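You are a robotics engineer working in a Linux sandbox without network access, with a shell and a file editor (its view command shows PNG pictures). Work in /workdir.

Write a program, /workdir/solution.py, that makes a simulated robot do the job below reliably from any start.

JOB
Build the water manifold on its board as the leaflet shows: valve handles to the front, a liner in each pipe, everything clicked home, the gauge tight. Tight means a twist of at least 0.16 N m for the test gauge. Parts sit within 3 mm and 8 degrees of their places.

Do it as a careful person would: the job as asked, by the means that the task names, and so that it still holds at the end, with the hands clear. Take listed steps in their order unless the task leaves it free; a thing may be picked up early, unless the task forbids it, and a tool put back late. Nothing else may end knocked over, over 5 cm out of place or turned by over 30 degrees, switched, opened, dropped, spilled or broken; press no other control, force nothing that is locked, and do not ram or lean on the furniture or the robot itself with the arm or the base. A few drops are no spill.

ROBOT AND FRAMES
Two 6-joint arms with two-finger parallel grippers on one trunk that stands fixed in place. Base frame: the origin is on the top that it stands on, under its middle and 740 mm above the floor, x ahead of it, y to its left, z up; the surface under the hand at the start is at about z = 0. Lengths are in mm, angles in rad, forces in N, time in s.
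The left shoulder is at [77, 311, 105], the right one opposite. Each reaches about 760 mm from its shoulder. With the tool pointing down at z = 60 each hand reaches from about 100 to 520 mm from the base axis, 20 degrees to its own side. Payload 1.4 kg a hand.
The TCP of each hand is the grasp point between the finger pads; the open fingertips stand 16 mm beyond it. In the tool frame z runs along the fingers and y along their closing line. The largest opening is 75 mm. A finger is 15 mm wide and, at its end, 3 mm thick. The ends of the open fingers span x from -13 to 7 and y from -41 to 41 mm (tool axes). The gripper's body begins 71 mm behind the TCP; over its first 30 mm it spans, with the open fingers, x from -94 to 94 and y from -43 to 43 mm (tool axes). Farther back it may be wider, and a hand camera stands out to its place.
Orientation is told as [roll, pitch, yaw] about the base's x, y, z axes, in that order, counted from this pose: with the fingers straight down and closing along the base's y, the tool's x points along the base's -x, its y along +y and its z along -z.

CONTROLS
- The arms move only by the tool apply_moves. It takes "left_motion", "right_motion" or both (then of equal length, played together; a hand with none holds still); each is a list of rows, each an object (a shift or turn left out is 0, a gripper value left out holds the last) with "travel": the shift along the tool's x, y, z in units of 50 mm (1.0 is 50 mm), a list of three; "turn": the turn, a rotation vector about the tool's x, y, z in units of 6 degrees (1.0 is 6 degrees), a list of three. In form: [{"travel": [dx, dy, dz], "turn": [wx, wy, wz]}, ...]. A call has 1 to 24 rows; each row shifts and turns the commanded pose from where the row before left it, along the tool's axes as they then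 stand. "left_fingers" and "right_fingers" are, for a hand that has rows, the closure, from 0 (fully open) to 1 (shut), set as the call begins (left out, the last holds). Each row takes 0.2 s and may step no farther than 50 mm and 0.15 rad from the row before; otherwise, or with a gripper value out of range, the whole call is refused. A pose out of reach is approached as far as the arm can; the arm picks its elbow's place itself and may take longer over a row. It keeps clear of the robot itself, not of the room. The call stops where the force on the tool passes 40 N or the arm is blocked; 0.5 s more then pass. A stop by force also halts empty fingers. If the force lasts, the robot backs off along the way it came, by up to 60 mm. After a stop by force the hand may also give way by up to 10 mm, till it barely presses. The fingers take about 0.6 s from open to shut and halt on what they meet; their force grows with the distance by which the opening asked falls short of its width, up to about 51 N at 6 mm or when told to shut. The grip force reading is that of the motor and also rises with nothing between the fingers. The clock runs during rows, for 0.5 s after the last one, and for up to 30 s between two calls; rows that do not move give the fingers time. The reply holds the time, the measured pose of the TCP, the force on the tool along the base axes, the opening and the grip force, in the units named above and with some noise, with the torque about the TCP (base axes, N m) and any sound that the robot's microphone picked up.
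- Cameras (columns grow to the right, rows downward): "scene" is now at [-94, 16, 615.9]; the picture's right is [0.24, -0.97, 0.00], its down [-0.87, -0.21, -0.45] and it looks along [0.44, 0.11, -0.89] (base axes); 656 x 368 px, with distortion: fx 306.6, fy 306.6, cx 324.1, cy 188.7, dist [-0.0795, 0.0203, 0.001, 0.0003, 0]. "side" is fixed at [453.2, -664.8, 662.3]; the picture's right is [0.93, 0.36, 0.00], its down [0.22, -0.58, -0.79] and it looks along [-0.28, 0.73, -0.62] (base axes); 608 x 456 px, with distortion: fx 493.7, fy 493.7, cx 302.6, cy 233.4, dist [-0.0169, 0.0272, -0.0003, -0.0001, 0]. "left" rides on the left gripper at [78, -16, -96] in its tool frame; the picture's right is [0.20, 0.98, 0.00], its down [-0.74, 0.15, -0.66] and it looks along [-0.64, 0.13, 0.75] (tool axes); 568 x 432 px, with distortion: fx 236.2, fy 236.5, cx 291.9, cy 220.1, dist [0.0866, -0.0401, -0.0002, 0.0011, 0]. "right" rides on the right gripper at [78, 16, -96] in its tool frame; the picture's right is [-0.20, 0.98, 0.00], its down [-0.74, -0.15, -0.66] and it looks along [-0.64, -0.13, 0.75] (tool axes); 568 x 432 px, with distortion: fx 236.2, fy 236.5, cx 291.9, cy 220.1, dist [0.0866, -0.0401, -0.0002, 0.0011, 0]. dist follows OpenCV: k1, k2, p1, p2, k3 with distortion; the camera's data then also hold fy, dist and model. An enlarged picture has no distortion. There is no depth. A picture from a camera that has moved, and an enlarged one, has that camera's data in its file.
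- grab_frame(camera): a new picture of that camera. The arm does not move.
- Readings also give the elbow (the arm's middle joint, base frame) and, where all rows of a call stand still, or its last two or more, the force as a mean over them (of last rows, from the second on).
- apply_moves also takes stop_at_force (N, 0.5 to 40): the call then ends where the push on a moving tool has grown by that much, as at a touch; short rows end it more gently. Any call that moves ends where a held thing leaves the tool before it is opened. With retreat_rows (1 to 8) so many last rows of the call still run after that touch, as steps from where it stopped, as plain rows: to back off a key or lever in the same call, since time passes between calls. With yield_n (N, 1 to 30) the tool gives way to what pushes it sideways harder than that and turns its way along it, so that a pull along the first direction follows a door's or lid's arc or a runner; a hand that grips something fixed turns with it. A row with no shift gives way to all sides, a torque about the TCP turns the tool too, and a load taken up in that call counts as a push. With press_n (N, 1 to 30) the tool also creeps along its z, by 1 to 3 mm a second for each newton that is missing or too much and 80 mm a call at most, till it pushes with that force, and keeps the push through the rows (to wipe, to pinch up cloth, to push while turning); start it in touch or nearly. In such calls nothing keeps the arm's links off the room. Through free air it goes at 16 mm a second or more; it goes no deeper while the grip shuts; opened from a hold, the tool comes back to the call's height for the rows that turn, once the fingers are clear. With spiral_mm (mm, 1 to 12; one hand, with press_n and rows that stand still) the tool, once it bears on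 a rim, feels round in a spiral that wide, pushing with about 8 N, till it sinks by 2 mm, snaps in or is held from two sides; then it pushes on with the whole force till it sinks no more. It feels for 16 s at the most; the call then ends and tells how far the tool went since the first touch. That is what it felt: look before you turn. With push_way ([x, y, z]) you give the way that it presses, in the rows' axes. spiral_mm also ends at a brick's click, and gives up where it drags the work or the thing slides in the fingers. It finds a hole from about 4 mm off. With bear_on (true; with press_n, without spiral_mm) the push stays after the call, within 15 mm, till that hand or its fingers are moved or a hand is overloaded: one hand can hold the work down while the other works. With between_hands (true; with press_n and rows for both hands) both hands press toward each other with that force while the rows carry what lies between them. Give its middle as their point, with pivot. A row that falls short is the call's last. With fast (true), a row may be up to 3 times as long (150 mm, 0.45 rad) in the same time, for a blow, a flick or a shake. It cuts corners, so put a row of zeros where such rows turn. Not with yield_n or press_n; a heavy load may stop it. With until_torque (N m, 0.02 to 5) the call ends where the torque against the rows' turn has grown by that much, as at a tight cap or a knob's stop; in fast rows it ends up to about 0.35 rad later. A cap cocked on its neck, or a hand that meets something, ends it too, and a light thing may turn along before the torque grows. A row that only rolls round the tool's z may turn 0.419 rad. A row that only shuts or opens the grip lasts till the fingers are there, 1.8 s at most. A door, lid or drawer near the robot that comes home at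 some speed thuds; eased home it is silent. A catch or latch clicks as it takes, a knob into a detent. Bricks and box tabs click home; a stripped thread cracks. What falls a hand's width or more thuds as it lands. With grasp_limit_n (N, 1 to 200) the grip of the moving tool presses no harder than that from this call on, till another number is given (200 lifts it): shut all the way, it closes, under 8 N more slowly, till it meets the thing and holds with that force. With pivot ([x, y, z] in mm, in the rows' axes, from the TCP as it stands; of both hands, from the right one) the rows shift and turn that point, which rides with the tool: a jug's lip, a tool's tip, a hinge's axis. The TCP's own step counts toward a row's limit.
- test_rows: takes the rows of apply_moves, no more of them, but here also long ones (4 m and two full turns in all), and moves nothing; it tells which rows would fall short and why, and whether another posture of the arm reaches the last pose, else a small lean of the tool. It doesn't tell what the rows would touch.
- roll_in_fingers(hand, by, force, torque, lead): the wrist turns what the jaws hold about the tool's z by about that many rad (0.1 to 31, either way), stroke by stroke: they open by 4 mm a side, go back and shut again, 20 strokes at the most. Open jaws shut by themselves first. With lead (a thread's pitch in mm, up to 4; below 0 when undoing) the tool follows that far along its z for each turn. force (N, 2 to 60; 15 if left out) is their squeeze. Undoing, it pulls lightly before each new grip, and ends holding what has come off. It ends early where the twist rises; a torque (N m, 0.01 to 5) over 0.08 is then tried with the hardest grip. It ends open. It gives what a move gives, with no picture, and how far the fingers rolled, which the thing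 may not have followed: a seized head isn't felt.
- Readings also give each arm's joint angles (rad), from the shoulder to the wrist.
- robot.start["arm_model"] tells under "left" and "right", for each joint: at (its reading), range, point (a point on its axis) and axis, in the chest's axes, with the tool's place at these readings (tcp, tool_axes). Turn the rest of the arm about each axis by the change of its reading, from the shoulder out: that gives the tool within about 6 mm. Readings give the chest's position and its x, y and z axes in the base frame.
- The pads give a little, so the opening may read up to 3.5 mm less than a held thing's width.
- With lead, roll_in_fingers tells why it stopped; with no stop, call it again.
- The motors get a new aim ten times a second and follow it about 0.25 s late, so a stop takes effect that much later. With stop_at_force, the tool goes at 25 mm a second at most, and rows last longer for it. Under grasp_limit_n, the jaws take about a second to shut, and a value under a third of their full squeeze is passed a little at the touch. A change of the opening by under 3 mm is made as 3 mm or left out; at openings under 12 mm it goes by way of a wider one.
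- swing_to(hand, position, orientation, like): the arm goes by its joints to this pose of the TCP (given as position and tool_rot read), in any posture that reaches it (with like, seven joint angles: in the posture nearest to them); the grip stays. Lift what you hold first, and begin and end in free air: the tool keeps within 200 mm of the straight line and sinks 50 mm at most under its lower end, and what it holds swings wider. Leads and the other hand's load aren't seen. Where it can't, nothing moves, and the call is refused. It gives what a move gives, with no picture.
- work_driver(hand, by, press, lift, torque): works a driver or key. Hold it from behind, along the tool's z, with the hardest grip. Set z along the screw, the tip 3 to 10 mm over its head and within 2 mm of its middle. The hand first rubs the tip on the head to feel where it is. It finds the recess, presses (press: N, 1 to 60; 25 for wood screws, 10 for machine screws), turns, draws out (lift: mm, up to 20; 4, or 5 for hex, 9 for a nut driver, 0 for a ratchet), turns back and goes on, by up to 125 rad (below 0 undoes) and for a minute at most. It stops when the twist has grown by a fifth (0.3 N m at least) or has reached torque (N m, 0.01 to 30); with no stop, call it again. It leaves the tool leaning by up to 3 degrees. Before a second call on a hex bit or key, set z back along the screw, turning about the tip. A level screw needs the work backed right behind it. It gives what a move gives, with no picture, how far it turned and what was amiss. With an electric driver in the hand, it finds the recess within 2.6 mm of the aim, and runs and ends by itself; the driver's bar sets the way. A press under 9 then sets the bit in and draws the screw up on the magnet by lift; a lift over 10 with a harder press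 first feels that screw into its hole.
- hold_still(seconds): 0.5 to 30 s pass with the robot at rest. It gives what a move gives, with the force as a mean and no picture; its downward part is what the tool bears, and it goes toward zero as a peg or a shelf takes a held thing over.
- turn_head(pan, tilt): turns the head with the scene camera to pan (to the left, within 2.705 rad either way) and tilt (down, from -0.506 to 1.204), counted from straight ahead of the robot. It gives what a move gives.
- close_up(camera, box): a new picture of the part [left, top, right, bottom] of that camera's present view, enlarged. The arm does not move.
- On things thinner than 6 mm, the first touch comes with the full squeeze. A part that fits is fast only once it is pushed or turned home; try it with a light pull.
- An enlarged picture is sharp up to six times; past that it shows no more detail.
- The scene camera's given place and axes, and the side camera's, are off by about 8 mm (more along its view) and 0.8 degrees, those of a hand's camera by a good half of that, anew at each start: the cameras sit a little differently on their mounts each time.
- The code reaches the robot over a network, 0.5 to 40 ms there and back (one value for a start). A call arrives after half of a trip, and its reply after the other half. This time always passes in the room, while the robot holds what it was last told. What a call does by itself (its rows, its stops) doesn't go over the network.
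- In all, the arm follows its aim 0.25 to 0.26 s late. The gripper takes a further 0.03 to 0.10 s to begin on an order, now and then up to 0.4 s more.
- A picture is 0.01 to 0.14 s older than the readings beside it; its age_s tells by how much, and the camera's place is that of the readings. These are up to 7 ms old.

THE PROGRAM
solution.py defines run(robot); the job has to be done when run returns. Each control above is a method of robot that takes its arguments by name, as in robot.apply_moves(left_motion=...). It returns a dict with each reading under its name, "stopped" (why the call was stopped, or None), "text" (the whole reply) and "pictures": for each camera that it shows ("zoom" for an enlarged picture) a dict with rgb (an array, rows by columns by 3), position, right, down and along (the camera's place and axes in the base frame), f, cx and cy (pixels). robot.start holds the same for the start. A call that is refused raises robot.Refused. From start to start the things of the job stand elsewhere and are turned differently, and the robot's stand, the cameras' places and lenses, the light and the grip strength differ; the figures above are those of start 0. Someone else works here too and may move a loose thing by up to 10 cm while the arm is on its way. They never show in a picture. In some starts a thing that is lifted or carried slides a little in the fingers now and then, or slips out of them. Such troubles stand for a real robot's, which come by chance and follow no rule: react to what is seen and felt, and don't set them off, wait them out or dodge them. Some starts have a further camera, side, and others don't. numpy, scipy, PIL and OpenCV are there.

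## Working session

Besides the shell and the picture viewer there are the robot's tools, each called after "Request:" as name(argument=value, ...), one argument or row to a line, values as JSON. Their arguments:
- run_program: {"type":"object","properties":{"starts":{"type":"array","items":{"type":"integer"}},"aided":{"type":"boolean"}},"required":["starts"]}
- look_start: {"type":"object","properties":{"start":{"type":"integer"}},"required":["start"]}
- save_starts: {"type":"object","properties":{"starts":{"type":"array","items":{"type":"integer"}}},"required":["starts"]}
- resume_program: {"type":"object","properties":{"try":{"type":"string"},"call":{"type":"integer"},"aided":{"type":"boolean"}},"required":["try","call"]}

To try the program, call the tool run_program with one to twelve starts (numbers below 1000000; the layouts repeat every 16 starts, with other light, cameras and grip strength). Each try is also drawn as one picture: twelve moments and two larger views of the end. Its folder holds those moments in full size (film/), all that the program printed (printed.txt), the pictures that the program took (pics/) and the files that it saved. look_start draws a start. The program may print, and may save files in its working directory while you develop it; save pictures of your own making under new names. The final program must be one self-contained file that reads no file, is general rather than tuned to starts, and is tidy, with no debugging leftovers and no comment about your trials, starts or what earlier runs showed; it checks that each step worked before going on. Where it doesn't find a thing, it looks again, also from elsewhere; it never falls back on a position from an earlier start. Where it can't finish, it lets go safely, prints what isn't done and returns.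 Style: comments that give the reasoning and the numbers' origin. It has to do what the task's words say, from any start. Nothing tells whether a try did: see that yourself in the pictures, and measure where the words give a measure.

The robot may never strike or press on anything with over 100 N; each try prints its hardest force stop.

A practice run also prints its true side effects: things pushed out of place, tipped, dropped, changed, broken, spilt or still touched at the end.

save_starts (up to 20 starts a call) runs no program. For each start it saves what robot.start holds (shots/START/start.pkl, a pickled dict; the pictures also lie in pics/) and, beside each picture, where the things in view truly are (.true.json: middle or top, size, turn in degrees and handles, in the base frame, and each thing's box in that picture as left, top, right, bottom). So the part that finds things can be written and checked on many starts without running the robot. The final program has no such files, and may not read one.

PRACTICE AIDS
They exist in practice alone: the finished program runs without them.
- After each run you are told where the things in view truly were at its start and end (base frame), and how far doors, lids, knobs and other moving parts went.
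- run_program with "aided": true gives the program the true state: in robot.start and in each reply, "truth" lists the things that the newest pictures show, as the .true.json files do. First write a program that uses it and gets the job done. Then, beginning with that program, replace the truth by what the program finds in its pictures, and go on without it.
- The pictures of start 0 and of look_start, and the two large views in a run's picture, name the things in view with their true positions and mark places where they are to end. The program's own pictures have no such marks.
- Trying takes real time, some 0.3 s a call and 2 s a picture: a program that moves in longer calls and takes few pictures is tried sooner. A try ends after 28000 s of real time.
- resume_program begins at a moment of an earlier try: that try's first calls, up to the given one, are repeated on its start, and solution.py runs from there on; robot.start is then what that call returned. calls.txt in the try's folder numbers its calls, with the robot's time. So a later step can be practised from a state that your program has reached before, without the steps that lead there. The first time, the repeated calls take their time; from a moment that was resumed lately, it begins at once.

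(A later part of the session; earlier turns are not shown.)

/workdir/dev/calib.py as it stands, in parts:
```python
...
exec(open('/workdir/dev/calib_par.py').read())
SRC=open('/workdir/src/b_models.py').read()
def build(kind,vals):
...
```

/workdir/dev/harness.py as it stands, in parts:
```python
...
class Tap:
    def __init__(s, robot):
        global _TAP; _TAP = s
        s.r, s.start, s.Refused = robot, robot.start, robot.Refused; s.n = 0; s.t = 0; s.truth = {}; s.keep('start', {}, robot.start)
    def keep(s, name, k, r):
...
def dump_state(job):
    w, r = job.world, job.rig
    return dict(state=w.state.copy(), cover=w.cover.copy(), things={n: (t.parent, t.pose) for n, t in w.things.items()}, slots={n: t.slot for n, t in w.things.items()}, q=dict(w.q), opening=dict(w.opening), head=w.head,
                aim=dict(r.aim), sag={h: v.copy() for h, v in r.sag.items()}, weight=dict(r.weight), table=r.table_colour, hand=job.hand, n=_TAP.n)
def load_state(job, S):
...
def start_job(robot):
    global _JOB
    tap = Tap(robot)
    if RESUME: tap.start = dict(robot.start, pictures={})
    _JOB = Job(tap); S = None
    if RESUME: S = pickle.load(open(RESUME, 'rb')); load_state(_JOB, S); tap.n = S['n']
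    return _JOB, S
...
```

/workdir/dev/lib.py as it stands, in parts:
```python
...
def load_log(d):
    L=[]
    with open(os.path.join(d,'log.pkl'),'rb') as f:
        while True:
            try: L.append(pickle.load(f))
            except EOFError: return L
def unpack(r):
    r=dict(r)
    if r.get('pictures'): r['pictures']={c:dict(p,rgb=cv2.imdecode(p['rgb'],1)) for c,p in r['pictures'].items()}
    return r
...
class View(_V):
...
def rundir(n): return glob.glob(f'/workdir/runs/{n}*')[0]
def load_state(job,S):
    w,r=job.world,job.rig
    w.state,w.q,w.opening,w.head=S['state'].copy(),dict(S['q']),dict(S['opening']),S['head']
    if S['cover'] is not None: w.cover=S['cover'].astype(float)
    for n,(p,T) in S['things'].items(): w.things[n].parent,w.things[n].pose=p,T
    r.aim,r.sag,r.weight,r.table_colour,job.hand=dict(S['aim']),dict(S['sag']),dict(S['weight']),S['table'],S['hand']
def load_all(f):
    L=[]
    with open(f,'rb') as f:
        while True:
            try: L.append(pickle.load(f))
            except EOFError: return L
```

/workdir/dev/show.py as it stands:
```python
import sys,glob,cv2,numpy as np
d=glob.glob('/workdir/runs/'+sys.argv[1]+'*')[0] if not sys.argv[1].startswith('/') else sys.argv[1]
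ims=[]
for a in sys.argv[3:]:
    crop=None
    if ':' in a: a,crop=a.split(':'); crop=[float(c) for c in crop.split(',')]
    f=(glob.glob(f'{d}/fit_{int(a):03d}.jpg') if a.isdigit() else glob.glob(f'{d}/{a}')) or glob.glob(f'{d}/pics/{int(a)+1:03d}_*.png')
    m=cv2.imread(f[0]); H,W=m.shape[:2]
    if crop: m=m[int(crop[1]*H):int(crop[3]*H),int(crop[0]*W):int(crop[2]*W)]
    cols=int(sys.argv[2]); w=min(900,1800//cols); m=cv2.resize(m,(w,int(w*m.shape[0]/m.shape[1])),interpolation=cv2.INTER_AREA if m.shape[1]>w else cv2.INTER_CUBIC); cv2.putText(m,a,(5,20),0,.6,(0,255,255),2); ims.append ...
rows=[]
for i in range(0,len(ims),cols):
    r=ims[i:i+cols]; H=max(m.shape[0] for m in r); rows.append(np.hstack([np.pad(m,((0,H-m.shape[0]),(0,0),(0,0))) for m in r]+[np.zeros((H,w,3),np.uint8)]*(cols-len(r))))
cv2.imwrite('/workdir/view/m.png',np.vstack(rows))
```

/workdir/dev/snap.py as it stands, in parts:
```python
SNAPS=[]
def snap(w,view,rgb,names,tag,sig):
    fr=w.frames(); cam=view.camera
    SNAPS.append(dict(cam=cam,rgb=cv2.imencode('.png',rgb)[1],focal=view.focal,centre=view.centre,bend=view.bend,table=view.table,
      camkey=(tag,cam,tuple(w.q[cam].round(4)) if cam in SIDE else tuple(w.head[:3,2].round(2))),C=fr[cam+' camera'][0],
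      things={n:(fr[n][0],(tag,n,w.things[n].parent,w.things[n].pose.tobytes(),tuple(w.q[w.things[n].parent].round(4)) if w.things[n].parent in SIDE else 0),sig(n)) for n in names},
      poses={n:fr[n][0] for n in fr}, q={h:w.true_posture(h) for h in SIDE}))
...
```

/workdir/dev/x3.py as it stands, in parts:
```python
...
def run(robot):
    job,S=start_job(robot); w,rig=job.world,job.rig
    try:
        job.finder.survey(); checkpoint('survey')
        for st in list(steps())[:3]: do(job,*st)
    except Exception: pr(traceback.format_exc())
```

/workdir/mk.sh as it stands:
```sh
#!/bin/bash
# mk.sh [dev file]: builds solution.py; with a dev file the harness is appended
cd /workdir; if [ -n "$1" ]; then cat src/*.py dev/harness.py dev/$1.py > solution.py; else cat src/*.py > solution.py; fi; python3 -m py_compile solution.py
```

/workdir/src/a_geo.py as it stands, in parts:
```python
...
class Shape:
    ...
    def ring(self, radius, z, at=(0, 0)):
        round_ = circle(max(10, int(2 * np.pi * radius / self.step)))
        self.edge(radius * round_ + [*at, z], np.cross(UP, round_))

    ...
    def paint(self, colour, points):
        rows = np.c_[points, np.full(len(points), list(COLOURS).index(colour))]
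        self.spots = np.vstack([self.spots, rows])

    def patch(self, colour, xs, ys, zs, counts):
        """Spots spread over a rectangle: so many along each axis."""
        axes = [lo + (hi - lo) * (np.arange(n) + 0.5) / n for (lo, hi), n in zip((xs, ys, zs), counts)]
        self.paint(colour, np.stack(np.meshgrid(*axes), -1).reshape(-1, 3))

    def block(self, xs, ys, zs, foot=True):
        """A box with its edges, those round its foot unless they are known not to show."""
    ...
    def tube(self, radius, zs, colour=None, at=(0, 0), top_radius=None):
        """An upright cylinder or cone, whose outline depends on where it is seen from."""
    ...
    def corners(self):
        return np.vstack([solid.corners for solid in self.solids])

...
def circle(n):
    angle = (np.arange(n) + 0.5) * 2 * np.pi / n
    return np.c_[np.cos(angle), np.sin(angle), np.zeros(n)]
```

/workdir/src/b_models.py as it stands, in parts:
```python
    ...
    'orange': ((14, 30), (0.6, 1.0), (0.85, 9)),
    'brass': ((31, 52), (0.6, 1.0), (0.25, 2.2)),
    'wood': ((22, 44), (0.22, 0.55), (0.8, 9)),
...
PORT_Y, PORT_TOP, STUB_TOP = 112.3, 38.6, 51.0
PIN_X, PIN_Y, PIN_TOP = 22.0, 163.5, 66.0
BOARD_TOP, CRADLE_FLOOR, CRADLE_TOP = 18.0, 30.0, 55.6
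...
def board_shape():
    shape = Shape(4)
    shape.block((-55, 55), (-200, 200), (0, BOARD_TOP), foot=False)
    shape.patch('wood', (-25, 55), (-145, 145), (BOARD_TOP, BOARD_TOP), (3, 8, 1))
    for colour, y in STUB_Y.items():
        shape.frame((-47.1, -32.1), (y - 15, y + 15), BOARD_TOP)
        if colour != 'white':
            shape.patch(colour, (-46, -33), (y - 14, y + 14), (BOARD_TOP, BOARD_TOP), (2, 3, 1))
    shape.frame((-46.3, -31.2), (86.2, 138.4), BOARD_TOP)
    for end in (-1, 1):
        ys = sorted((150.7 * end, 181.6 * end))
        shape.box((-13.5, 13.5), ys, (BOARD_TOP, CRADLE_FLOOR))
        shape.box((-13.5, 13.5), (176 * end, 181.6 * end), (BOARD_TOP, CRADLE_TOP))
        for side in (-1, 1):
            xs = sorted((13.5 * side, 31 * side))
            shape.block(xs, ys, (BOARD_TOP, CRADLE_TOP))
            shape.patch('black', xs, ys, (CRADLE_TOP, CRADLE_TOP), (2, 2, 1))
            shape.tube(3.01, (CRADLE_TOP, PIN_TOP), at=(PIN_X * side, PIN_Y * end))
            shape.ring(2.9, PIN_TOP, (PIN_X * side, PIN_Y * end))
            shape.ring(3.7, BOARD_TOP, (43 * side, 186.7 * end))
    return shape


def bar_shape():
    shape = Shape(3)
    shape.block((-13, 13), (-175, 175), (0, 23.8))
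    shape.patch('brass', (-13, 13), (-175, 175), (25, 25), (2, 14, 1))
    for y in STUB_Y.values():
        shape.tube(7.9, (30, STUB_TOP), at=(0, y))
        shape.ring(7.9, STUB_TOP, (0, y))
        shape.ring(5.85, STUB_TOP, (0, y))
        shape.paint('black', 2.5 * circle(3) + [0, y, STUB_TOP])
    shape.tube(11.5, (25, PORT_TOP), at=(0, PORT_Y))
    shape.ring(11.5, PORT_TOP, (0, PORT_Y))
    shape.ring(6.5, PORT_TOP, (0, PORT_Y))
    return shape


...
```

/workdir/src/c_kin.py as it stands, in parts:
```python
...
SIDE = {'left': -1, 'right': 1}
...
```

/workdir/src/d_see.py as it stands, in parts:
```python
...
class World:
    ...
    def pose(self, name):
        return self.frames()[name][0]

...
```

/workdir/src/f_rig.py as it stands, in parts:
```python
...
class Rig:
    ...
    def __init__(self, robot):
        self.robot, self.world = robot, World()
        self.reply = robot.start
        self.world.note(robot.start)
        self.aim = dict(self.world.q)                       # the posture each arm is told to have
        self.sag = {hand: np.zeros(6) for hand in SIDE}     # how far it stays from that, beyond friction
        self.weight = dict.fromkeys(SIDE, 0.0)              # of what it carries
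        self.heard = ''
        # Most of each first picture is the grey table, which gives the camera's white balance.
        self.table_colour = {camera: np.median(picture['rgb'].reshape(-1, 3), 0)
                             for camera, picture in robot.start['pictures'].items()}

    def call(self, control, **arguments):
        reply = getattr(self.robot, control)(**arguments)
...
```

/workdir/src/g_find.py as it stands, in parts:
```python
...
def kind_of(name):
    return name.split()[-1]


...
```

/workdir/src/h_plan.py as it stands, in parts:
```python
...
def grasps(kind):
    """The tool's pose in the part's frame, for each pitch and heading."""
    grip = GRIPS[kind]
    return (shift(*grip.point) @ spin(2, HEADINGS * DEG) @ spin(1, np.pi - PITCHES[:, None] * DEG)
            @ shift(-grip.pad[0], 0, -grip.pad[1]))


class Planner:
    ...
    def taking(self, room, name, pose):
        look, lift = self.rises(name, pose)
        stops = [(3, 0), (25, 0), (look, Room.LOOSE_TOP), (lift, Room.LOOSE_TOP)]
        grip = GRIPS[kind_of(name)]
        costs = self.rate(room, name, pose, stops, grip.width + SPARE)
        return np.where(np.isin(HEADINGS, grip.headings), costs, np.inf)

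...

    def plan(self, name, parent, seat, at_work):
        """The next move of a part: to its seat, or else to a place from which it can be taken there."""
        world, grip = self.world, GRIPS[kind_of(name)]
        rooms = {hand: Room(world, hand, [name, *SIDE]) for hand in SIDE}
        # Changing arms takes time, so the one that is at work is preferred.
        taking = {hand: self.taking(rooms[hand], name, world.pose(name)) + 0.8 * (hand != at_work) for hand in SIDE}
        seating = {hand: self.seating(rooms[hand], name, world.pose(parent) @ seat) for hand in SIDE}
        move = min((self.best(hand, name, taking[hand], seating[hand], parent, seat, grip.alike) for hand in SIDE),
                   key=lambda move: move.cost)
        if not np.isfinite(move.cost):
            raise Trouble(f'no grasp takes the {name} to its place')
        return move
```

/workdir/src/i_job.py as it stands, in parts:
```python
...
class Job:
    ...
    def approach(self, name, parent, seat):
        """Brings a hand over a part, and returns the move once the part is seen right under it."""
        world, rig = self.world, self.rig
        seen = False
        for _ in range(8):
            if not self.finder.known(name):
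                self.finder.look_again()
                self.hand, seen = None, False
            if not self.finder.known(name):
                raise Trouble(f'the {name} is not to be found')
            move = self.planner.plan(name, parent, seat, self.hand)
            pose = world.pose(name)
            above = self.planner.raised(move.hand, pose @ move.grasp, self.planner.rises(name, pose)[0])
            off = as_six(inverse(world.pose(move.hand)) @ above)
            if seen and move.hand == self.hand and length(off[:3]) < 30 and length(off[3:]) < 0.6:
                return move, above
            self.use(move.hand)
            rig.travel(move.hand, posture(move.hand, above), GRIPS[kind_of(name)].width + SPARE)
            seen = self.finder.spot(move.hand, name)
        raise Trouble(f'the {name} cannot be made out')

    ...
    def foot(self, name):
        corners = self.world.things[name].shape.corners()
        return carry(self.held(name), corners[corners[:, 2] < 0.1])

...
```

View /workdir/view/m.png

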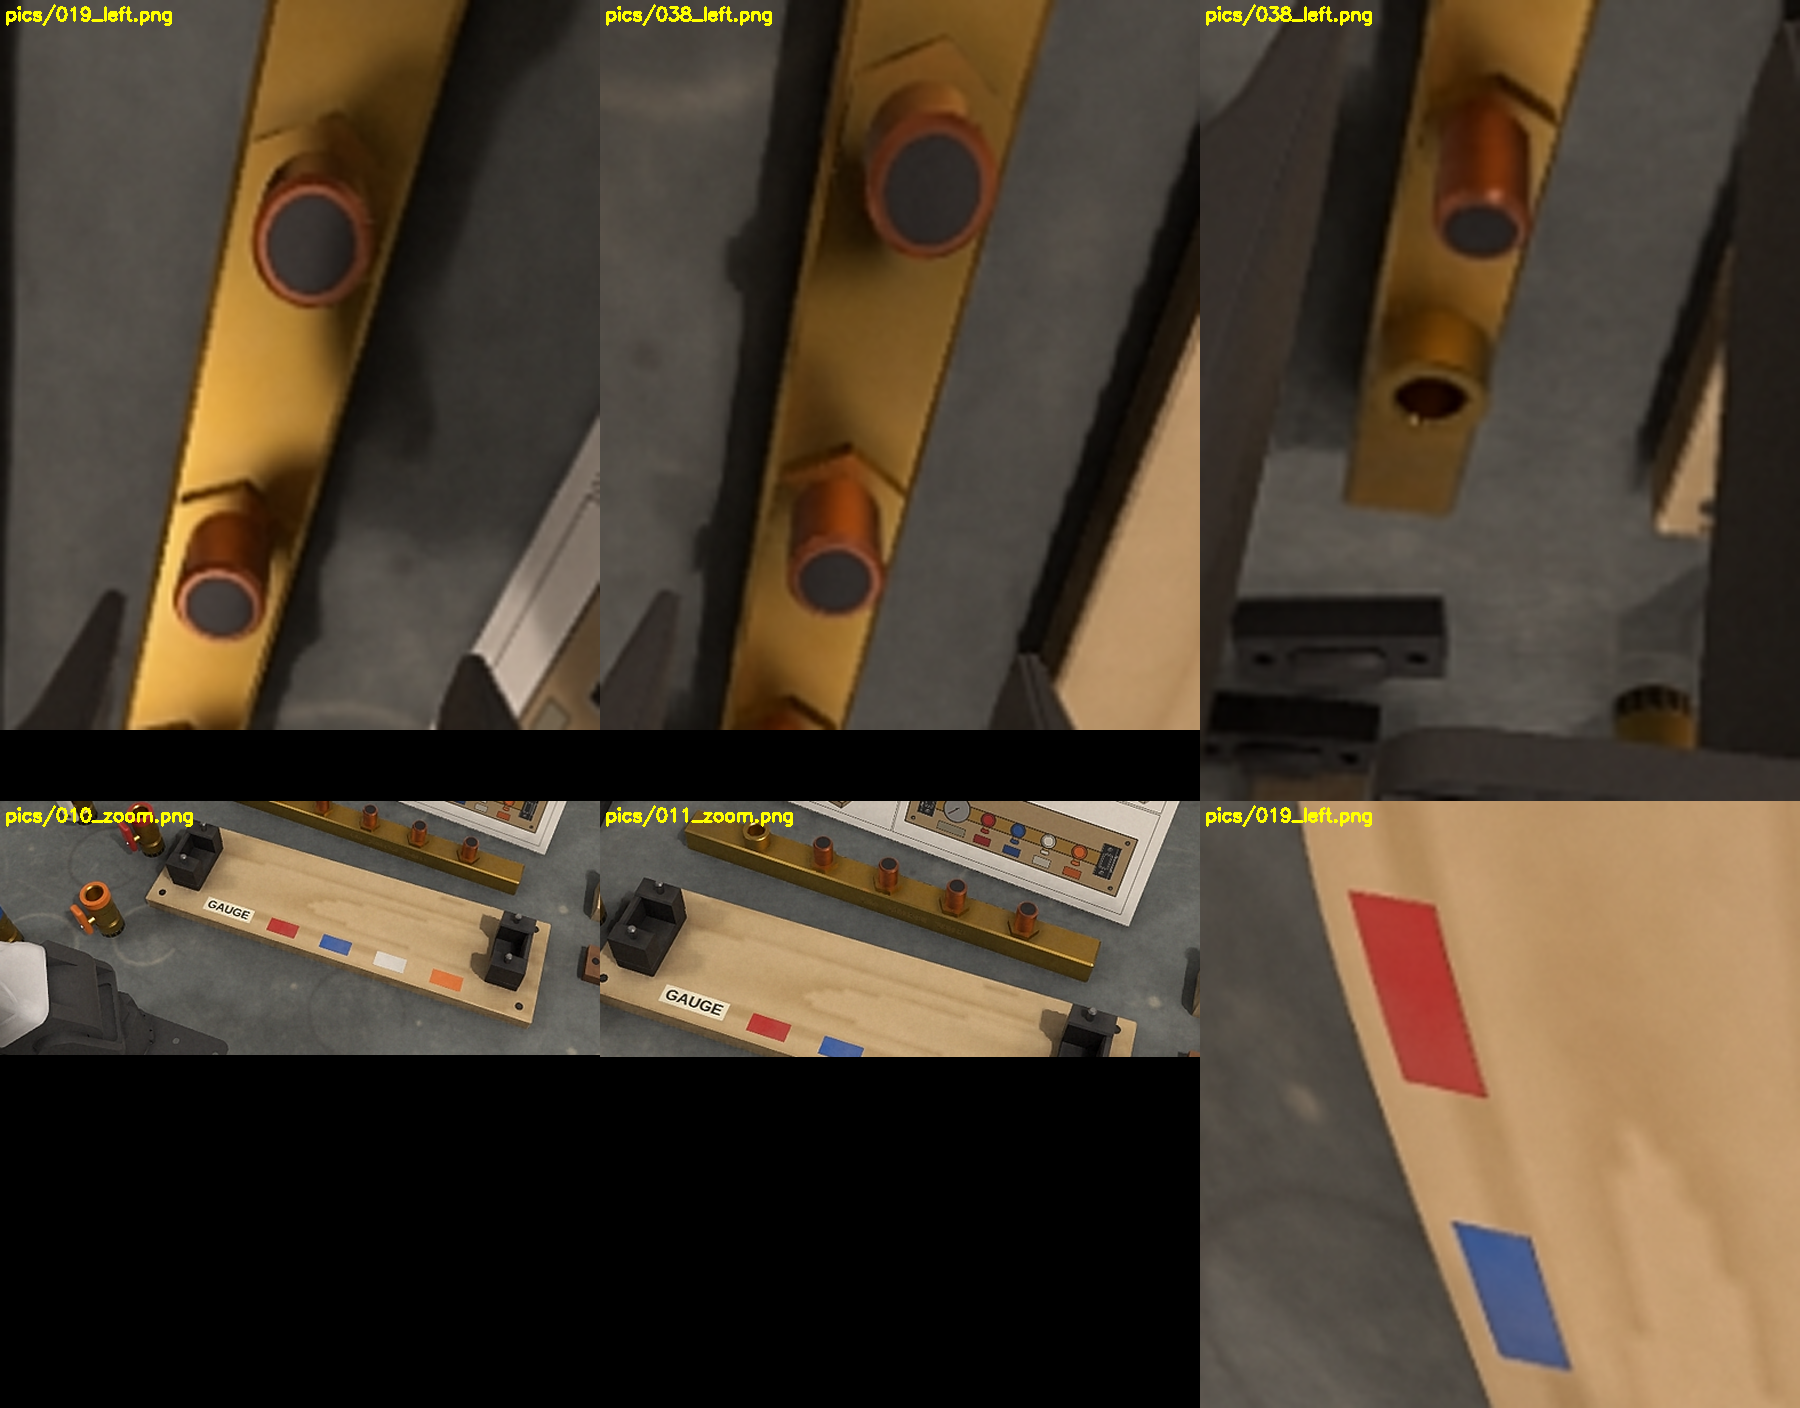

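```bash
cd /workdir && export OMP_NUM_THREADS=1 && python3 - <<'E'
import re
def sub(f,a,b,n=1):
    s=open(f).read(); assert s.count(a)>=1,(f,a); open(f,'w').write(s.replace(a,b) if n==0 else s.replace(a,b,n))
sub('src/b_models.py',"(0.6, 1.0), (0.25, 2.2)),","(0.58, 1.0), (0.25, 3.0)),\n    'copper': ((12, 29), (0.55, 1.0), (0.3, 9)),")
sub('src/b_models.py',"shape.block((-55, 55), (-200, 200), (0, BOARD_TOP), foot=False)","shape.block((-54.3, 54.3), (-199.3, 199.3), (0, 17.3), foot=False)    # inside its rounded edges")
sub('src/b_models.py',"""        shape.tube(7.9, (30, STUB_TOP), at=(0, y))
        shape.ring(7.9, STUB_TOP, (0, y))
""","""        shape.tube(7.9, (29, 50.3), 'copper', at=(0, y))
        shape.ring(7.7, 50.4, (0, y))
""")
sub('src/b_models.py',"""    shape.patch('brass', (-13, 13), (-175, 175), (25, 25), (2, 14, 1))
""","""    shape.patch('brass', (-13, 13), (-175, 175), (25, 25), (2, 14, 1))
    shape.paint('brass', 9 * circle(10) + [0, PORT_Y, PORT_TOP])
""")
sub('src/b_models.py',"shape.block((-13, 13), (-175, 175), (0, 23.8))","shape.block((-12.6, 12.6), (-175, 175), (0.5, 24.5))")
sub('src/f_rig.py',"""        # Most of each first picture is the grey table, which gives the camera's white balance.
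        self.table_colour = {camera: np.median(picture['rgb'].reshape(-1, 3), 0)
                             for camera, picture in robot.start['pictures'].items()}
""","""        # Most of each first picture is the grey table, which gives the camera's white balance.
        # The lower part of a hand's picture shows the gripper.
        self.table_colour = {camera: np.median(picture['rgb'][:260 if camera in SIDE else None].reshape(-1, 3), 0)
                             for camera, picture in robot.start['pictures'].items()}
""")
sub('src/h_plan.py',"def plan(self, name, parent, seat, at_work):","def plan(self, name, parent, seat, at_work, arrived):")
sub('src/h_plan.py',"""        seating = {hand""","""        if arrived:     # over the part already, the hand keeps its turn unless another is much better
            alike = np.sum((world.pose(name) @ grasps(kind_of(name)))[..., :3, :3] * world.pose(at_work)[:3, :3], (2, 3))
            taking[at_work] += np.minimum(3 - alike, 1)
        seating = {hand""")
sub('src/i_job.py',"move = self.planner.plan(name, parent, seat, self.hand)","move = self.planner.plan(name, parent, seat, self.hand, seen)")
sub('src/i_job.py',"corners[corners[:, 2] < 0.1]","corners[corners[:, 2] < 1]")
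E
cat > dev/mksnap.py <<'E'
# mksnap.py run...: snapshots for calib.py from the views of real runs
exec(open('/workdir/dev/lib.py').read()); exec(open('/workdir/dev/snap.py').read())
def sig(n):
    p=w.things[n].parent; k=kind_of(n)
    if p in SIDE: return [3,3,3,.05,.05,.1]
    if n=='board': return [.05,.05,.03,1e-4,1e-4,1e-4]
    if p=='table': return [3,3,.03,3e-4,3e-4,.1 if k in('valve','clamp') else .02 if k in('bar','rack') else 1e-4]
    return [1,1,2,.01,.01,.2 if k=='valve' else .02 if k in('bar','clamp') else 1e-4]
for r in sys.argv[1:]:
    d=rundir(r); L=load_log(d); V=load_all(d+'/views.pkl'); SNAPS.clear()
    class R: start=dict(unpack(L[0][2]),pictures={})
    job=Job(R); w=job.world; last={}; names={}
    for kind,n,cam,S in V:
        if kind=='after': last[n]=(cam,S); names.setdefault(n,set()).update(S['names'])
    n0=min(v[1] for v in V) if False else 0
    first=int(open(d+'/out.txt').readline().split()[0]) if not L[0][2].get('t',0)<1 else 0
    for n,(cam,S) in last.items():
        load_state(job,S); pics=unpack(L[S.get('i',n)][2]).get('pictures') or {}; pic=pics.get('zoom') or pics.get(cam)
        if pic is None: print('no pic',n); continue
        v=View(cam,pic,job.rig.table_colour[cam]); ns=[m for m in names[n] if w.things[m].slot and w.things[m].parent]
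        if ns: snap(w,v,v.raw,ns,r,sig)
    pickle.dump(SNAPS,open(f'/workdir/dev/snap_{r}.pkl','wb')); print(r,len(SNAPS))
E
sed -i "s/hand=job.hand, n=_TAP.n)/hand=job.hand, n=_TAP.n, i=_TAP.n - _TAP.n0)/; s/s.n = 0; s.t = 0;/s.n = s.n0 = 0; s.t = 0;/; s/tap.n = S\['n'\]/tap.n = tap.n0 = S['n']/" dev/harness.py
python3 dev/mksnap.py 009 010
cat > dev/calib_par.py <<'E'
KINDS={'board':('board_shape',()),'bar':('bar_shape',()),'clamp':('clamp_shape',()),'gauge':('gauge_shape',()),'holder':('holder_shape',()),'valve':('valve_shape',('red',)),'pipe':('pipe_shape',('red',)),
 'liner':('liner_shape',()),'cap':('cap_shape',('red',)),'pipe rack':('rack_shape',('wood',20,24)),'liner rack':('rack_shape',('brown',17,14)),'leaflet':('leaflet_shape',())}
PARS={'board':'54.3 199.3 17.3 47.1 32.1 46.3 31.2 86.2 138.4 CRADLE_TOP PIN_TOP STUB0 STUBP PIN_X PIN_Y 150.7 181.6 31 13.5','bar':'12.6 175 0.5 24.5 7.9 7.7 50.4 5.85 11.5 6.5 PORT_TOP PORT_Y STUB0 STUBP','clamp':'30 12 13.8 3.2 PIN_X',
 'gauge':'25 23.5 22.5','holder':'25 22','valve':'12.9 12.3 13.3 57.2 9 22 4.7 2.9','pipe':'7.9 6','liner':'5.87 7.6 4.5','cap':'13 26.8 31 9.9 5','pipe rack':'95 arg1 arg2','liner rack':'95 arg1 arg2'}
REACH=(8,6,4,3,3,2.5); SHOW=('bar','board'); MINSC=1.0; ZFREE=False
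E
time python3 dev/calib.py dev/snaps2.pkl dev/snap_010.pkl
```

```text
Traceback (most recent call last):
  File "/workdir/dev/mksnap.py", line 13, in <module>
    for kind,n,cam,S in V:
        ^^^^^^^^^^^^
ValueError: too many values to unpack (expected 4)
Traceback (most recent call last):
  File "/workdir/dev/calib.py", line 25, in <module>
    S=[s for f in sys.argv[1:] if f.endswith('.pkl') for s in pickle.load(open(f,'rb'))]
                                                                          ~~~~^^^^^^^^
FileNotFoundError: [Errno 2] No such file or directory: 'dev/snap_010.pkl'

real	0m0.325s
user	0m0.284s
sys	0m0.040s
```

```bash
cd /workdir && export OMP_NUM_THREADS=1 && sed -i 's/list(steps())\[:3\]/list(steps())[:5]/' dev/x3.py && ./mk.sh x3 && time python3 dev/calib.py dev/snaps2.pkl
```

```text
board hit 0.77 54.3->54.30(3.00) 199.3->199.30(3.00) 17.3->17.30(3.00) 47.1->47.39(0.03) 32.1->32.36(0.03) 46.3->46.50(0.05) 31.2->31.44(0.05) 86.2->85.90(0.09) 138.4->138.03(0.09) CRADLE_TOP->55.65(0.04) PIN_TOP->65.66(0.06) STUB0->-0.21(0.07) STUBP->-0.17(0.03) PIN_X->21.96(0.03) PIN_Y->163.08(0.05) 150.7->150.17(0.04) 181.6->181.07(0.05) 31->29.95(0.02) 13.5->13.33(0.03)
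     0:0.4 1:1.0 2:0.9 3:0.2 4:0.8 5:0.5 6:0.2 7:0.5 8:1.0 9:1.0 10:1.0 11:1.0 12:1.0 13:1.0 14:1.0 15:1.0 16:1.0 17:1.0 18:1.0 19:1.0 20:1.0 21:1.0 22:1.0 23:1.0 24:1.0 25:1.0 26:1.0 27:1.0 28:1.0 30:0.7 31:0.9 32:0.7 33:0.5 34:1.0 35:0.7 36:0.7 37:0.7 38:0.0 39:0.8 40:0.9 41:0.8 42:0.9 43:0.7 44:1.0 46:0.7 48:0.9 49:0.9 50:0.8 51:0.3 52:0.0 53:0.8 54:0.9 55:1.0 56:0.5 57:0.6 58:0.8 59:0.7 60:1.0 62:1.0 63:1.0 64:1.0 65:0.5 66:1.0 67:1.0 68:0.8 69:0.9 70:0.6 71:0.0 72:0.8 73:0.6 74:0.7 75:0.5 76:1.0 78:1.0 80:0.9 81:0.9 82:0.9 83:0.7 84:0.7 85:0.0 86:0.9 87:1.0 88:0.7 89:0.6 90:0.8 91:0.7
bar hit 0.89 12.6->13.04(0.02) 175->174.34(0.05) 0.5->1.07(0.07) 24.5->24.13(0.04) 7.9->7.70(0.02) 7.7->7.70(0.04) 50.4->49.09(0.06) 5.85->5.78(0.03) 11.5->11.37(0.03) 6.5->6.52(0.06) PORT_TOP->38.78(0.07) PORT_Y->112.41(0.06) STUB0->0.24(0.06) STUBP->-0.10(0.02)
     3:1.0 5:0.9 6:0.6 7:1.0 9:1.0 12:0.7 13:0.7 14:0.6 15:0.8 16:0.8 17:0.9 18:0.5 19:0.9 20:0.7 21:0.6 22:0.4 23:1.0 24:0.6 25:1.0 26:0.7 27:1.0 28:0.8 29:0.7 30:0.7 31:0.8
clamp hit 0.62 30->29.76(0.04) 12->11.89(0.03) 13.8->12.14(0.05) 3.2->3.07(0.04) PIN_X->21.97(0.07)
gauge hit 0.83 25->24.71(0.07) 23.5->23.09(0.18) 22.5->22.34(0.09)
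holder hit 0.12 25->23.50(0.07) 22->21.53(0.14)
valve hit 0.83 12.9->12.88(0.02) 12.3->12.26(0.03) 13.3->13.29(0.02) 57.2->57.18(0.04) 9->8.96(0.04) 22->21.70(0.04) 4.7->4.86(0.11) 2.9->3.14(0.04)
pipe hit 0.75 7.9->7.64(0.01) 6->5.72(0.04)
liner hit 1.00 5.87->5.86(0.05) 7.6->7.61(0.03) 4.5->4.49(0.04)
cap hit 0.63 13->12.41(0.09) 26.8->26.31(0.80) 31->30.39(0.77) 9.9->9.45(0.08) 5->4.61(0.96)
pipe rack hit 0.88 95->94.94(0.05) arg1->20.10(0.04) arg2->23.63(0.05)
liner rack hit 0.90 95->95.08(0.07) arg1->17.02(0.03) arg2->13.67(0.06)
real	0m8.812s
user	0m8.690s
sys	0m0.112s
```

Request:
run_program(
  starts=[0],
  aided=true,
)

```text
start 0: the program ran to its end; ended at 107 s after 75 calls; force stops 0; side effects: none; picture: runs/011_start0/film.png
truly, at the start (base frame, mm): brass manifold bar middle [364.0, 159.0, 26.0], turned -93.0 degrees; pipe liner middle [285.0, -127.0, 18.0], turned -90.0 degrees; pipe liner middle [285.0, -169.0, 18.0], turned -90.0 degrees; pipe liner middle [285.0, -211.0, 18.0], turned -90.0 degrees; pipe liner middle [285.0, -253.0, 18.0], turned -90.0 degrees; saddle clamp middle [401.0, 497.0, 9.0], turned -92.0 degrees; saddle clamp middle [385.0, 432.0, 9.0], turned -81.0 degrees; test gauge middle [390.0, 565.0, 31.0], turned -90.0 degrees; red ball valve middle [264.0, 380.0, 33.0], turned -116.0 degrees; blue ball valve middle [109.0, 454.0, 33.0], turned -70.0 degrees; white ball valve middle [277.0, 471.0, 33.0], turned -81.0 degrees; orange ball valve middle [161.0, 371.0, 33.0], turned -114.0 degrees; red pipe length middle [360.0, -169.0, 48.0], turned -90.0 degrees; blue pipe length middle [360.0, -253.0, 48.0], turned -90.0 degrees; white pipe length middle [360.0, -127.0, 48.0], turned -90.0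 degrees; orange pipe length middle [360.0, -211.0, 48.0], turned -90.0 degrees
truly, at the end (base frame, mm): brass manifold bar middle [256.0, 144.0, 70.0], turned -90.0 degrees; pipe liner middle [285.0, -127.0, 18.0], turned -90.0 degrees; pipe liner middle [285.0, -169.0, 18.0], turned -90.0 degrees; pipe liner middle [285.0, -211.0, 18.0], turned -90.0 degrees; pipe liner middle [285.0, -253.0, 18.0], turned -90.0 degrees; saddle clamp middle [401.0, 497.0, 9.0], turned -92.0 degrees; saddle clamp middle [252.0, 308.0, 77.0], turned -90.0 degrees; test gauge middle [390.0, 565.0, 31.0], turned -90.0 degrees; red ball valve middle [264.0, 380.0, 33.0], turned -116.0 degrees; blue ball valve middle [109.0, 454.0, 33.0], turned -70.0 degrees; white ball valve middle [277.0, 471.0, 33.0], turned -81.0 degrees; orange ball valve middle [161.0, 371.0, 33.0], turned -114.0 degrees; red pipe length middle [360.0, -169.0, 48.0], turned -90.0 degrees; blue pipe length middle [360.0, -253.0, 48.0], turned -90.0 degrees; white pipe length middle [360.0, -127.0, 48.0], turned -90.0 degrees; orange pipe length middle [360.0, -211.0, 48.0], turned -90.0 degrees
```

```bash
cd /workdir && cut -c1-200 runs/011_start0/out.txt | tail -n +4
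```

```text
 13   18 plan bar left 1.60 pitch 0 board true@13 [364.0, 159.0, 26.0] yaw -93.0 tilt 0 z [0.0, 51.0] est [370.  147.4  25.4]
 16   47    fit left strain 3.5 board 34/92/98; bar 75/73/75; pipe rack 10/25/50
 16   47    fit left strain 2.8 bar 75/70/74
 16   47 plan bar left 0.81 pitch 0 board true@16 [364.0, 159.0, 26.0] yaw -93.0 tilt 0 z [0.0, 51.0] est [369.9 146.6  25.4]
 17   49    steer l [370. 143.  97.] miss [-1.  -0.8 -2.1] [-3.  1.  1.] sag [-1.  1. -7.  6.  2. -2.] F [4.3, -2.4, 2.0]  
 18   50    steer l [370. 143.  34.] miss [ 1.8 -0.1  1.3] [ 0. -1.  1.] sag [-1. -1.  0.  1.  1. -2.] F [-1.7, 0.3, 0.0]  
 19   52    steer l [370. 143.  19.] miss [ 0.1 -0.6 -0.2] [ 0. -1. -1.] sag [-1. -2.  0.  2.  1. -3.] F [-0.4, -0.4, 1.7]  
 21   54    steer l [370. 143.  44.] miss [ 2.8 -0.6  0.6] [ -5. -10.  -2.] sag [-0. -1.  2.  7.  1. -0.] F [-0.3, 0.6, -7.1]  
 22   56    steer l [370. 143.  98.] miss [ 1.2 -0.6  0.2] [-4. -5. -1.] sag [-0. -1.  1. 11.  1.  0.] F [-1.5, 0.3, -8.2]  
 22   56 width 25.8
 24   58    fit left strain 3.3 board 27/96/97; pipe rack 34/7/10
 24   58    fit left strain 3.3 board 27/96/97
 24   58    fit left strain 1.9 bar 32/74/88
 25   59    steer l [260. 131.  78.] miss [ 3.4 -1.1  3.1] [-16. -17.   3.] sag [ 4.  7.  2. 13. -0.  3.] F [1.1, 0.3, -3.1]  
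 26   60    steer l [260. 131.  78.] miss [-2.   0.1 -2.9] [ 4. 10. -4.] sag [ 2.  3. -2. 14.  3.  3.] F [-4.5, 4.4, -6.7]  
 27   61    steer l [260. 131.  78.] miss [ 0.4  0.8 -0.5] [5. 2. 5.] sag [ 4.  1. -1. 12.  2.  2.] F [-2.6, 0.8, -8.5]  
 28   62    steer l [260. 131.  78.] miss [-0.5 -0.9  0.2] [-1. -1. -2.] sag [ 1.  1. -1. 12.  2.  2.] F [3.5, -2.7, -3.9]  
 29   62    steer l [260. 131.  78.] miss [0.2 0.3 0.6] [1. 0. 3.] sag [ 2.  1.  0. 11.  2.  1.] F [1.2, -1.4, -5.8]  
 30   62    fit left strain 1.2 board 28/97/97
 30   62    fit left strain 0.9 bar 32/60/89
 30   62 off [-0.3  0.1 30.6 -2.8  1.2 -0.3] sd [0.16 0.21 0.2 ] true@30 [253.0, 146.0, 88.0] yaw -89.0 tilt 1 z [60.0, 115.0] est [260.  134.   86.1]
 30   62 == checkpoint bar hover
 31   63    steer l [260. 131.  76.] miss [ 0.3 -0.  -0.1] [-2.  0. -2.] sag [ 2.  1. -0. 12.  2.  2.] F [-1.1, 0.3, -5.7]  
 32   64    steer l [260. 131.  76.] miss [ 0.1 -0.3  0.1] [-4.  1.  1.] sag [ 3.  2. -0. 12.  3.  2.] F [-3.2, 5.1, -7.7]  
 32   64 off [ 0.1 -0.3 28.6 -3.8  1.   0.8] sd [0.72 0.77 0.58]
 33   65    steer l [260. 131.  70.] miss [ 1.6 -2.6  2.9] [-7. -4. -0.] sag [ 3.  2. -0. 12.  3.  2.] F [0.3, -1.1, -4.4]  {'free': False}
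 33   65 22.6 off [ 1.7 -2.7 25.5 -6.8 -4.4 -0.1] sd [1.09 1.15 0.85]
 34   67    steer l [260. 131.  65.] miss [ 2.8 -3.1  4. ] [-18. -14.   0.] sag [ 3.  2. -0. 12.  3.  2.] F [-0.4, 1.0, -2.5]  {'free': False}
 34   67 17.6 off [  3.   -3.4  21.6 -17.8 -13.6   0.5] sd [1.51 1.6  1.18]
 35   68    steer l [260. 131.  51.] miss [ 2.5 -4.  10. ] [-28. -18.  -1.] sag [ 3.  2. -0. 12.  3.  2.] F [-0.6, 0.2, 1.1]  {'free': False}
 35   68 4 off [  2.9  -4.5  13.9 -27.9 -18.   -0.7] sd [1.94 2.05 1.49]
 36   69    steer l [260. 131.  42.] miss [ 2.7 -4.2 18.3] [-30. -21.  -1.] sag [ 3.  2. -0. 12.  3.  2.] F [-1.4, 1.5, 7.2]  {'free': False}
 36   69 -5 off [  3.1  -4.7  13.2 -29.8 -21.1  -0.6] sd [1.99 2.11 1.53]
 37   69    fit left strain 1.6 board 28/92/97
 37   69    fit left strain 0.5 bar 32/40/78
 37   69 off [  3.3  -3.9  14.3 -25.2 -20.9   3.1] sd [0.12 0.21 0.19] true@37 [257.0, 144.0, 71.0] yaw -89.0 tilt 4 z [32.0, 109.0] est [263.2 130.7  69.7]
 37   69 == checkpoint bar down
 38   70    steer l [263. 127.  62.] miss [-1.3 -0.8  0.8] [-2.  5. -3.] sag [ 3.  2. -0. 12.  3.  2.] F [0.4, 1.1, -3.7]  {'free': False}
 40   72    steer l [261. 128.  78.] miss [-2.7  2.7  0.3] [11.  8.  1.] sag [ 3.  3. -2.  3.  3.  2.] F [-0.5, 1.0, -2.4]  
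 41   73    steer l [261. 128. 108.] miss [-0.4  0.4 -0.1] [4. 1. 1.] sag [ 2.  1. -2.  1.  3.  1.] F [-3.0, 4.0, -3.3]  
 42   73    fit left strain 7.0 board 38/51/90; bar 72/36/57; pipe rack 28/30/49; liner rack 47/21/22
 42   73    fit left strain 1.2 board 40/88/89
 42   73 off [0. 0. 0. 0. 0. 0.] sd [0.3 0.3 0.5] true@42 [256.0, 144.0, 70.0] yaw -90.0 tilt 5 z [30.0, 109.0] est [260.4 134.   55.4]
 42   73 == checkpoint bar done
 42   73 plan first clamp left 0.80 pitch 0 board true@42 [385.0, 432.0, 9.0] yaw -81.0 tilt 0 z [0.0, 18.0] est [389.7 420.1   9. ]
 44   78    fit left strain 3.2 gauge 100/94/97; first clamp 100/80/98; second clamp 93/84/97; white valve 38/79/65
 44   78    fit left strain 0.5 first clamp 100/79/98
 44   78 plan first clamp left 0.80 pitch 0 board true@44 [385.0, 432.0, 9.0] yaw -81.0 tilt 0 z [0.0, 18.0] est [390.9 419.6   9. ]
 45   79    steer l [391. 420.  97.] miss [2.3 2.5 1.4] [ 1. -4.  2.] sag [ 5. -5.  3. -4.  4.  3.] F [-2.2, -2.3, -0.1]  
 46   81    steer l [391. 420.  34.] miss [1.8 0.8 0.6] [13. -9. -0.] sag [ 2. -0.  1.  2.  3.  1.] F [-0.2, 0.0, -0.1]  
 47   82    steer l [391. 420.  19.] miss [-2.1  0.8 -1.4] [1. 6. 2.] sag [ 4. -1. -3.  2.  2.  1.] F [-4.2, -2.2, 0.2]  
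 48   83    steer l [391. 420.  19.] miss [ 1.5 -0.5  1.7] [ 4. -1. -3.] sag [ 1. -1.  2. -2.  1.  0.] F [-2.0, -0.4, -1.5]  
 50   85    steer l [391. 420.  44.] miss [-0.5  0.8 -1.6] [1. 6. 3.] sag [ 2. -5.  3. -2.  0. -0.] F [-0.2, -0.9, -1.5]  
 51   86    steer l [391. 420.  99.] miss [ 0.3 -1.2  0.6] [ 1.  1. -0.] sag [-1. -5.  4. -5.  1. -1.] F [-1.2, -0.5, -1.5]  
 51   86 width 23.3
 53   89    fit left strain 3.9 board 40/58/89; bar 43/18/67; gauge 91/95/97; second clamp 100/69/97; red valve 100/82/65; white valve 100/92/88; orange valve 52/78/64
 53   89    fit left strain 3.9 board 40/58/89; gauge 91/95/97; second clamp 100/70/97; red valve 100/83/65; white valve 100/92/88; orange valve 52/81/64
 53   89    fit left strain 1.3 first clamp 67/83/93
 54   90    steer l [263. 297.  92.] miss [ 1.1 -0.8 -1.5] [ 2. -8.  2.] sag [-4. -2. -1.  4. -0. -5.] F [-1.1, 0.9, 1.5]  
 55   91    steer l [263. 297.  92.] miss [-0.7  0.5 -0.9] [-3.  4. -5.] sag [-1. -3. -2.  4.  1.  1.] F [-0.9, -1.1, -2.0]  
 56   91    fit left strain 3.2 board 38/56/88; bar 41/20/72; gauge 91/97/97; second clamp 100/78/97; red valve 100/80/65; white valve 100/93/86; orange valve 51/79/65
 56   91    fit left strain 2.9 board 38/57/88; gauge 91/97/97; second clamp 100/77/97; red valve 100/80/65; white valve 100/93/86; orange valve 51/79/65
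 56   91    fit left strain 0.7 first clamp 67/86/94
 56   91 off [-0.2 -0.7 14.5 -4.9  0.7 -8.6] sd [0.2  0.11 0.27] true@56 [254.0, 307.0, 81.0] yaw -90.0 tilt 0 z [72.0, 91.0] est [260.6 297.1  79.3]
 56   91 == checkpoint first clamp hover
 57   92    steer l [264. 298.  90.] miss [ 0.6  0.  -0.1] [ 3. -1.  5.] sag [-1. -3. -2.  5. -1. -4.] F [3.8, -1.6, 1.2]  
 58   93    steer l [264. 298.  90.] miss [-0.6 -0.1  0.1] [-3. -3. -4.] sag [-1.  1. -3.  6.  1. -0.] F [4.1, -2.5, 2.1]  
 58   93 off [-0.5 -0.1 13.5 -2.7 -2.8 -3.5] sd [1.2  0.85 0.74]
 59   94    steer l [264. 298.  84.] miss [-0.7  0.4  2. ] [2. 2. 1.] sag [-1.  1. -3.  6.  1. -0.] F [0.0, -0.8, 5.6]  {'free': False}
 59   94 7.399999999999999 off [-0.7  0.4  9.5  1.8  2.2  0.5] sd [1.51 1.06 0.9 ]
 60   94    steer l [264. 298.  79.] miss [-0.9 -0.5  6.9] [ 2.  2. -1.] sag [-1.  1. -3.  6.  1. -0.] F [2.0, 0.4, 9.3]  {'free': False}
 60   94 2.3999999999999986 off [-0.9 -0.4  9.4  1.9  2.3 -1.5] sd [1.57 1.1  0.94]
 61   94    fit left strain 3.4 board 37/55/85; bar 40/22/74; gauge 91/96/97; second clamp 100/76/97; red valve 100/81/64; white valve 100/88/87; orange valve 53/79/68
 61   94    fit left strain 2.9 board 38/55/85; gauge 91/96/97; second clamp 100/77/97; red valve 100/81/64; white valve 100/89/87; orange valve 53/79/67
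 61   94    fit left strain 0.5 first clamp 67/86/95
 61   94 off [-1.   0.3  9.9 -3.   4.3 -0.6] sd [0.17 0.1  0.23] true@61 [253.0, 308.0, 77.0] yaw -90.0 tilt 1 z [67.0, 86.0] est [259.9 298.4  74.8]
 61   94 == checkpoint first clamp down
 62   96 push 4 off [-1.  -0.   9.4 -2.   1.4 -2.6] sd [0.58 0.4  0.4 ] [2.4, 1.5, 12.4]
 63   97 push 8 off [-1.2 -0.1  9.1  0.1 -2.5 -2.6] sd [0.84 0.59 0.53] [-2.9, 1.3, 14.4]
 64   98 push 12 off [-1.3  0.4  8.6  0.3 -1.5  1.4] sd [0.94 0.66 0.58] [-2.1, 0.9, 17.0]
 65   99 push 16 off [-1.4 -0.1  8.4  2.3 -2.5 -2.6] sd [1.06 0.74 0.65] [0.4, 0.3, 23.2]
 66  100 push 20 off [-2.4 -0.1  7.2  2.5  1.5 -0.6] sd [1.16 0.81 0.7 ] [0.6, 0.7, 25.4]
 67  101 push 25 off [-3.9  0.5  4.9 -1.4 13.5  1.4] sd [1.37 0.95 0.81] [-1.1, -0.9, 28.2]
 68  102 push 30 off [-3.8 -0.1  4.4  0.8 13.5 -0.6] sd [1.47 1.02 0.86] [0.0, 0.4, 32.7]
 69  103 push 35 off [-3.9 -0.4  4.1  0.8 13.5 -2.6] sd [1.5  1.04 0.87] [0.5, 0.5, 36.1]
 70  104 eased off [-0.9  0.8  9.6  3.6 -3.  -0.6] sd [1.74 1.23 1.04]
 71  105    steer l [263. 299.  86.] miss [-0.9  0.   0.9] [0. 1. 0.] sag [-1.  1. -3.  6.  1. -0.] F [4.5, -0.3, 2.6]  {'free': False}
 73  106    steer l [262. 299. 102.] miss [-1.4 -0.7  0.1] [ 1. 10. -2.] sag [-2. -0. -2.  0.  1. -1.] F [0.1, 1.7, -4.7]  
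 74  107    steer l [262. 299. 102.] miss [0.9 0.3 0.8] [ 2. -6.  0.] sag [-2.  2. -1.  1.  0. -1.] F [1.9, -0.1, 1.8]  
 75  107    fit left strain 5.8 board 43/58/84; bar 42/23/70; gauge 92/95/97; first clamp 100/54/93; second clamp 85/73/97; red valve 100/79/65; white valve 100/92/85; orange valve 52/78/68
 75  107    fit left strain 4.5 board 43/58/88; gauge 92/95/97; first clamp 100/39/94; second clamp 85/73/97; red valve 100/78/65; white valve 100/91/85; orange valve 52/79/68
 75  107    fit left strain 1.6 board 43/59/88; gauge 92/95/97; second clamp 85/74/97; red valve 100/78/65; white valve 100/92/85; orange valve 52/76/68
 75  107 off [0. 0. 0. 0. 0. 0.] sd [0.3 0.3 0.5] true@75 [252.0, 308.0, 77.0] yaw -90.0 tilt 0 z [68.0, 86.0] est [260.9 298.1  65. ]
 75  107 == checkpoint first clamp done
 75  107 Traceback (most recent call last):
  File "solution.py", line 1794, in run
    for st in list(steps())[:5]: do(job,*st)
                                 ~~^^^^^^^^^
  File "solution.py", line 1777, in do
    move=job.pick(name,parent,seat); h=move.hand; pr('width',w.opening[h])
  File "solution.py", line 1612, in pick
    move, above = self.approach(name, parent, seat)
                  ~~~~~~~~~~~~~^^^^^^^^^^^^^^^^^^^^
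  File "solution.py", line 1599, in approach
    move = self.planner.plan(name, parent, seat, self.hand, seen)
  File "solution.py", line 1758, in _p
    m = _plan(s, name, *a); pr('plan', name, m.hand, '%.2f' % m.cost, 'pitch', round(180 - lean(m.grasp) / DEG), m.parent, true_of(name)); return m
  File "solution.py", line 1553, in plan
    raise Trouble(f'no grasp takes the {name} to its place')
<run_path>.Trouble: no grasp takes the second clamp to its place
```

```bash
cd /workdir && python3 dev/show.py 011 2 30 37 61:0.2,0.1,0.8,0.7 75:0.2,0.1,0.8,0.7
```

```text
(no output)
```

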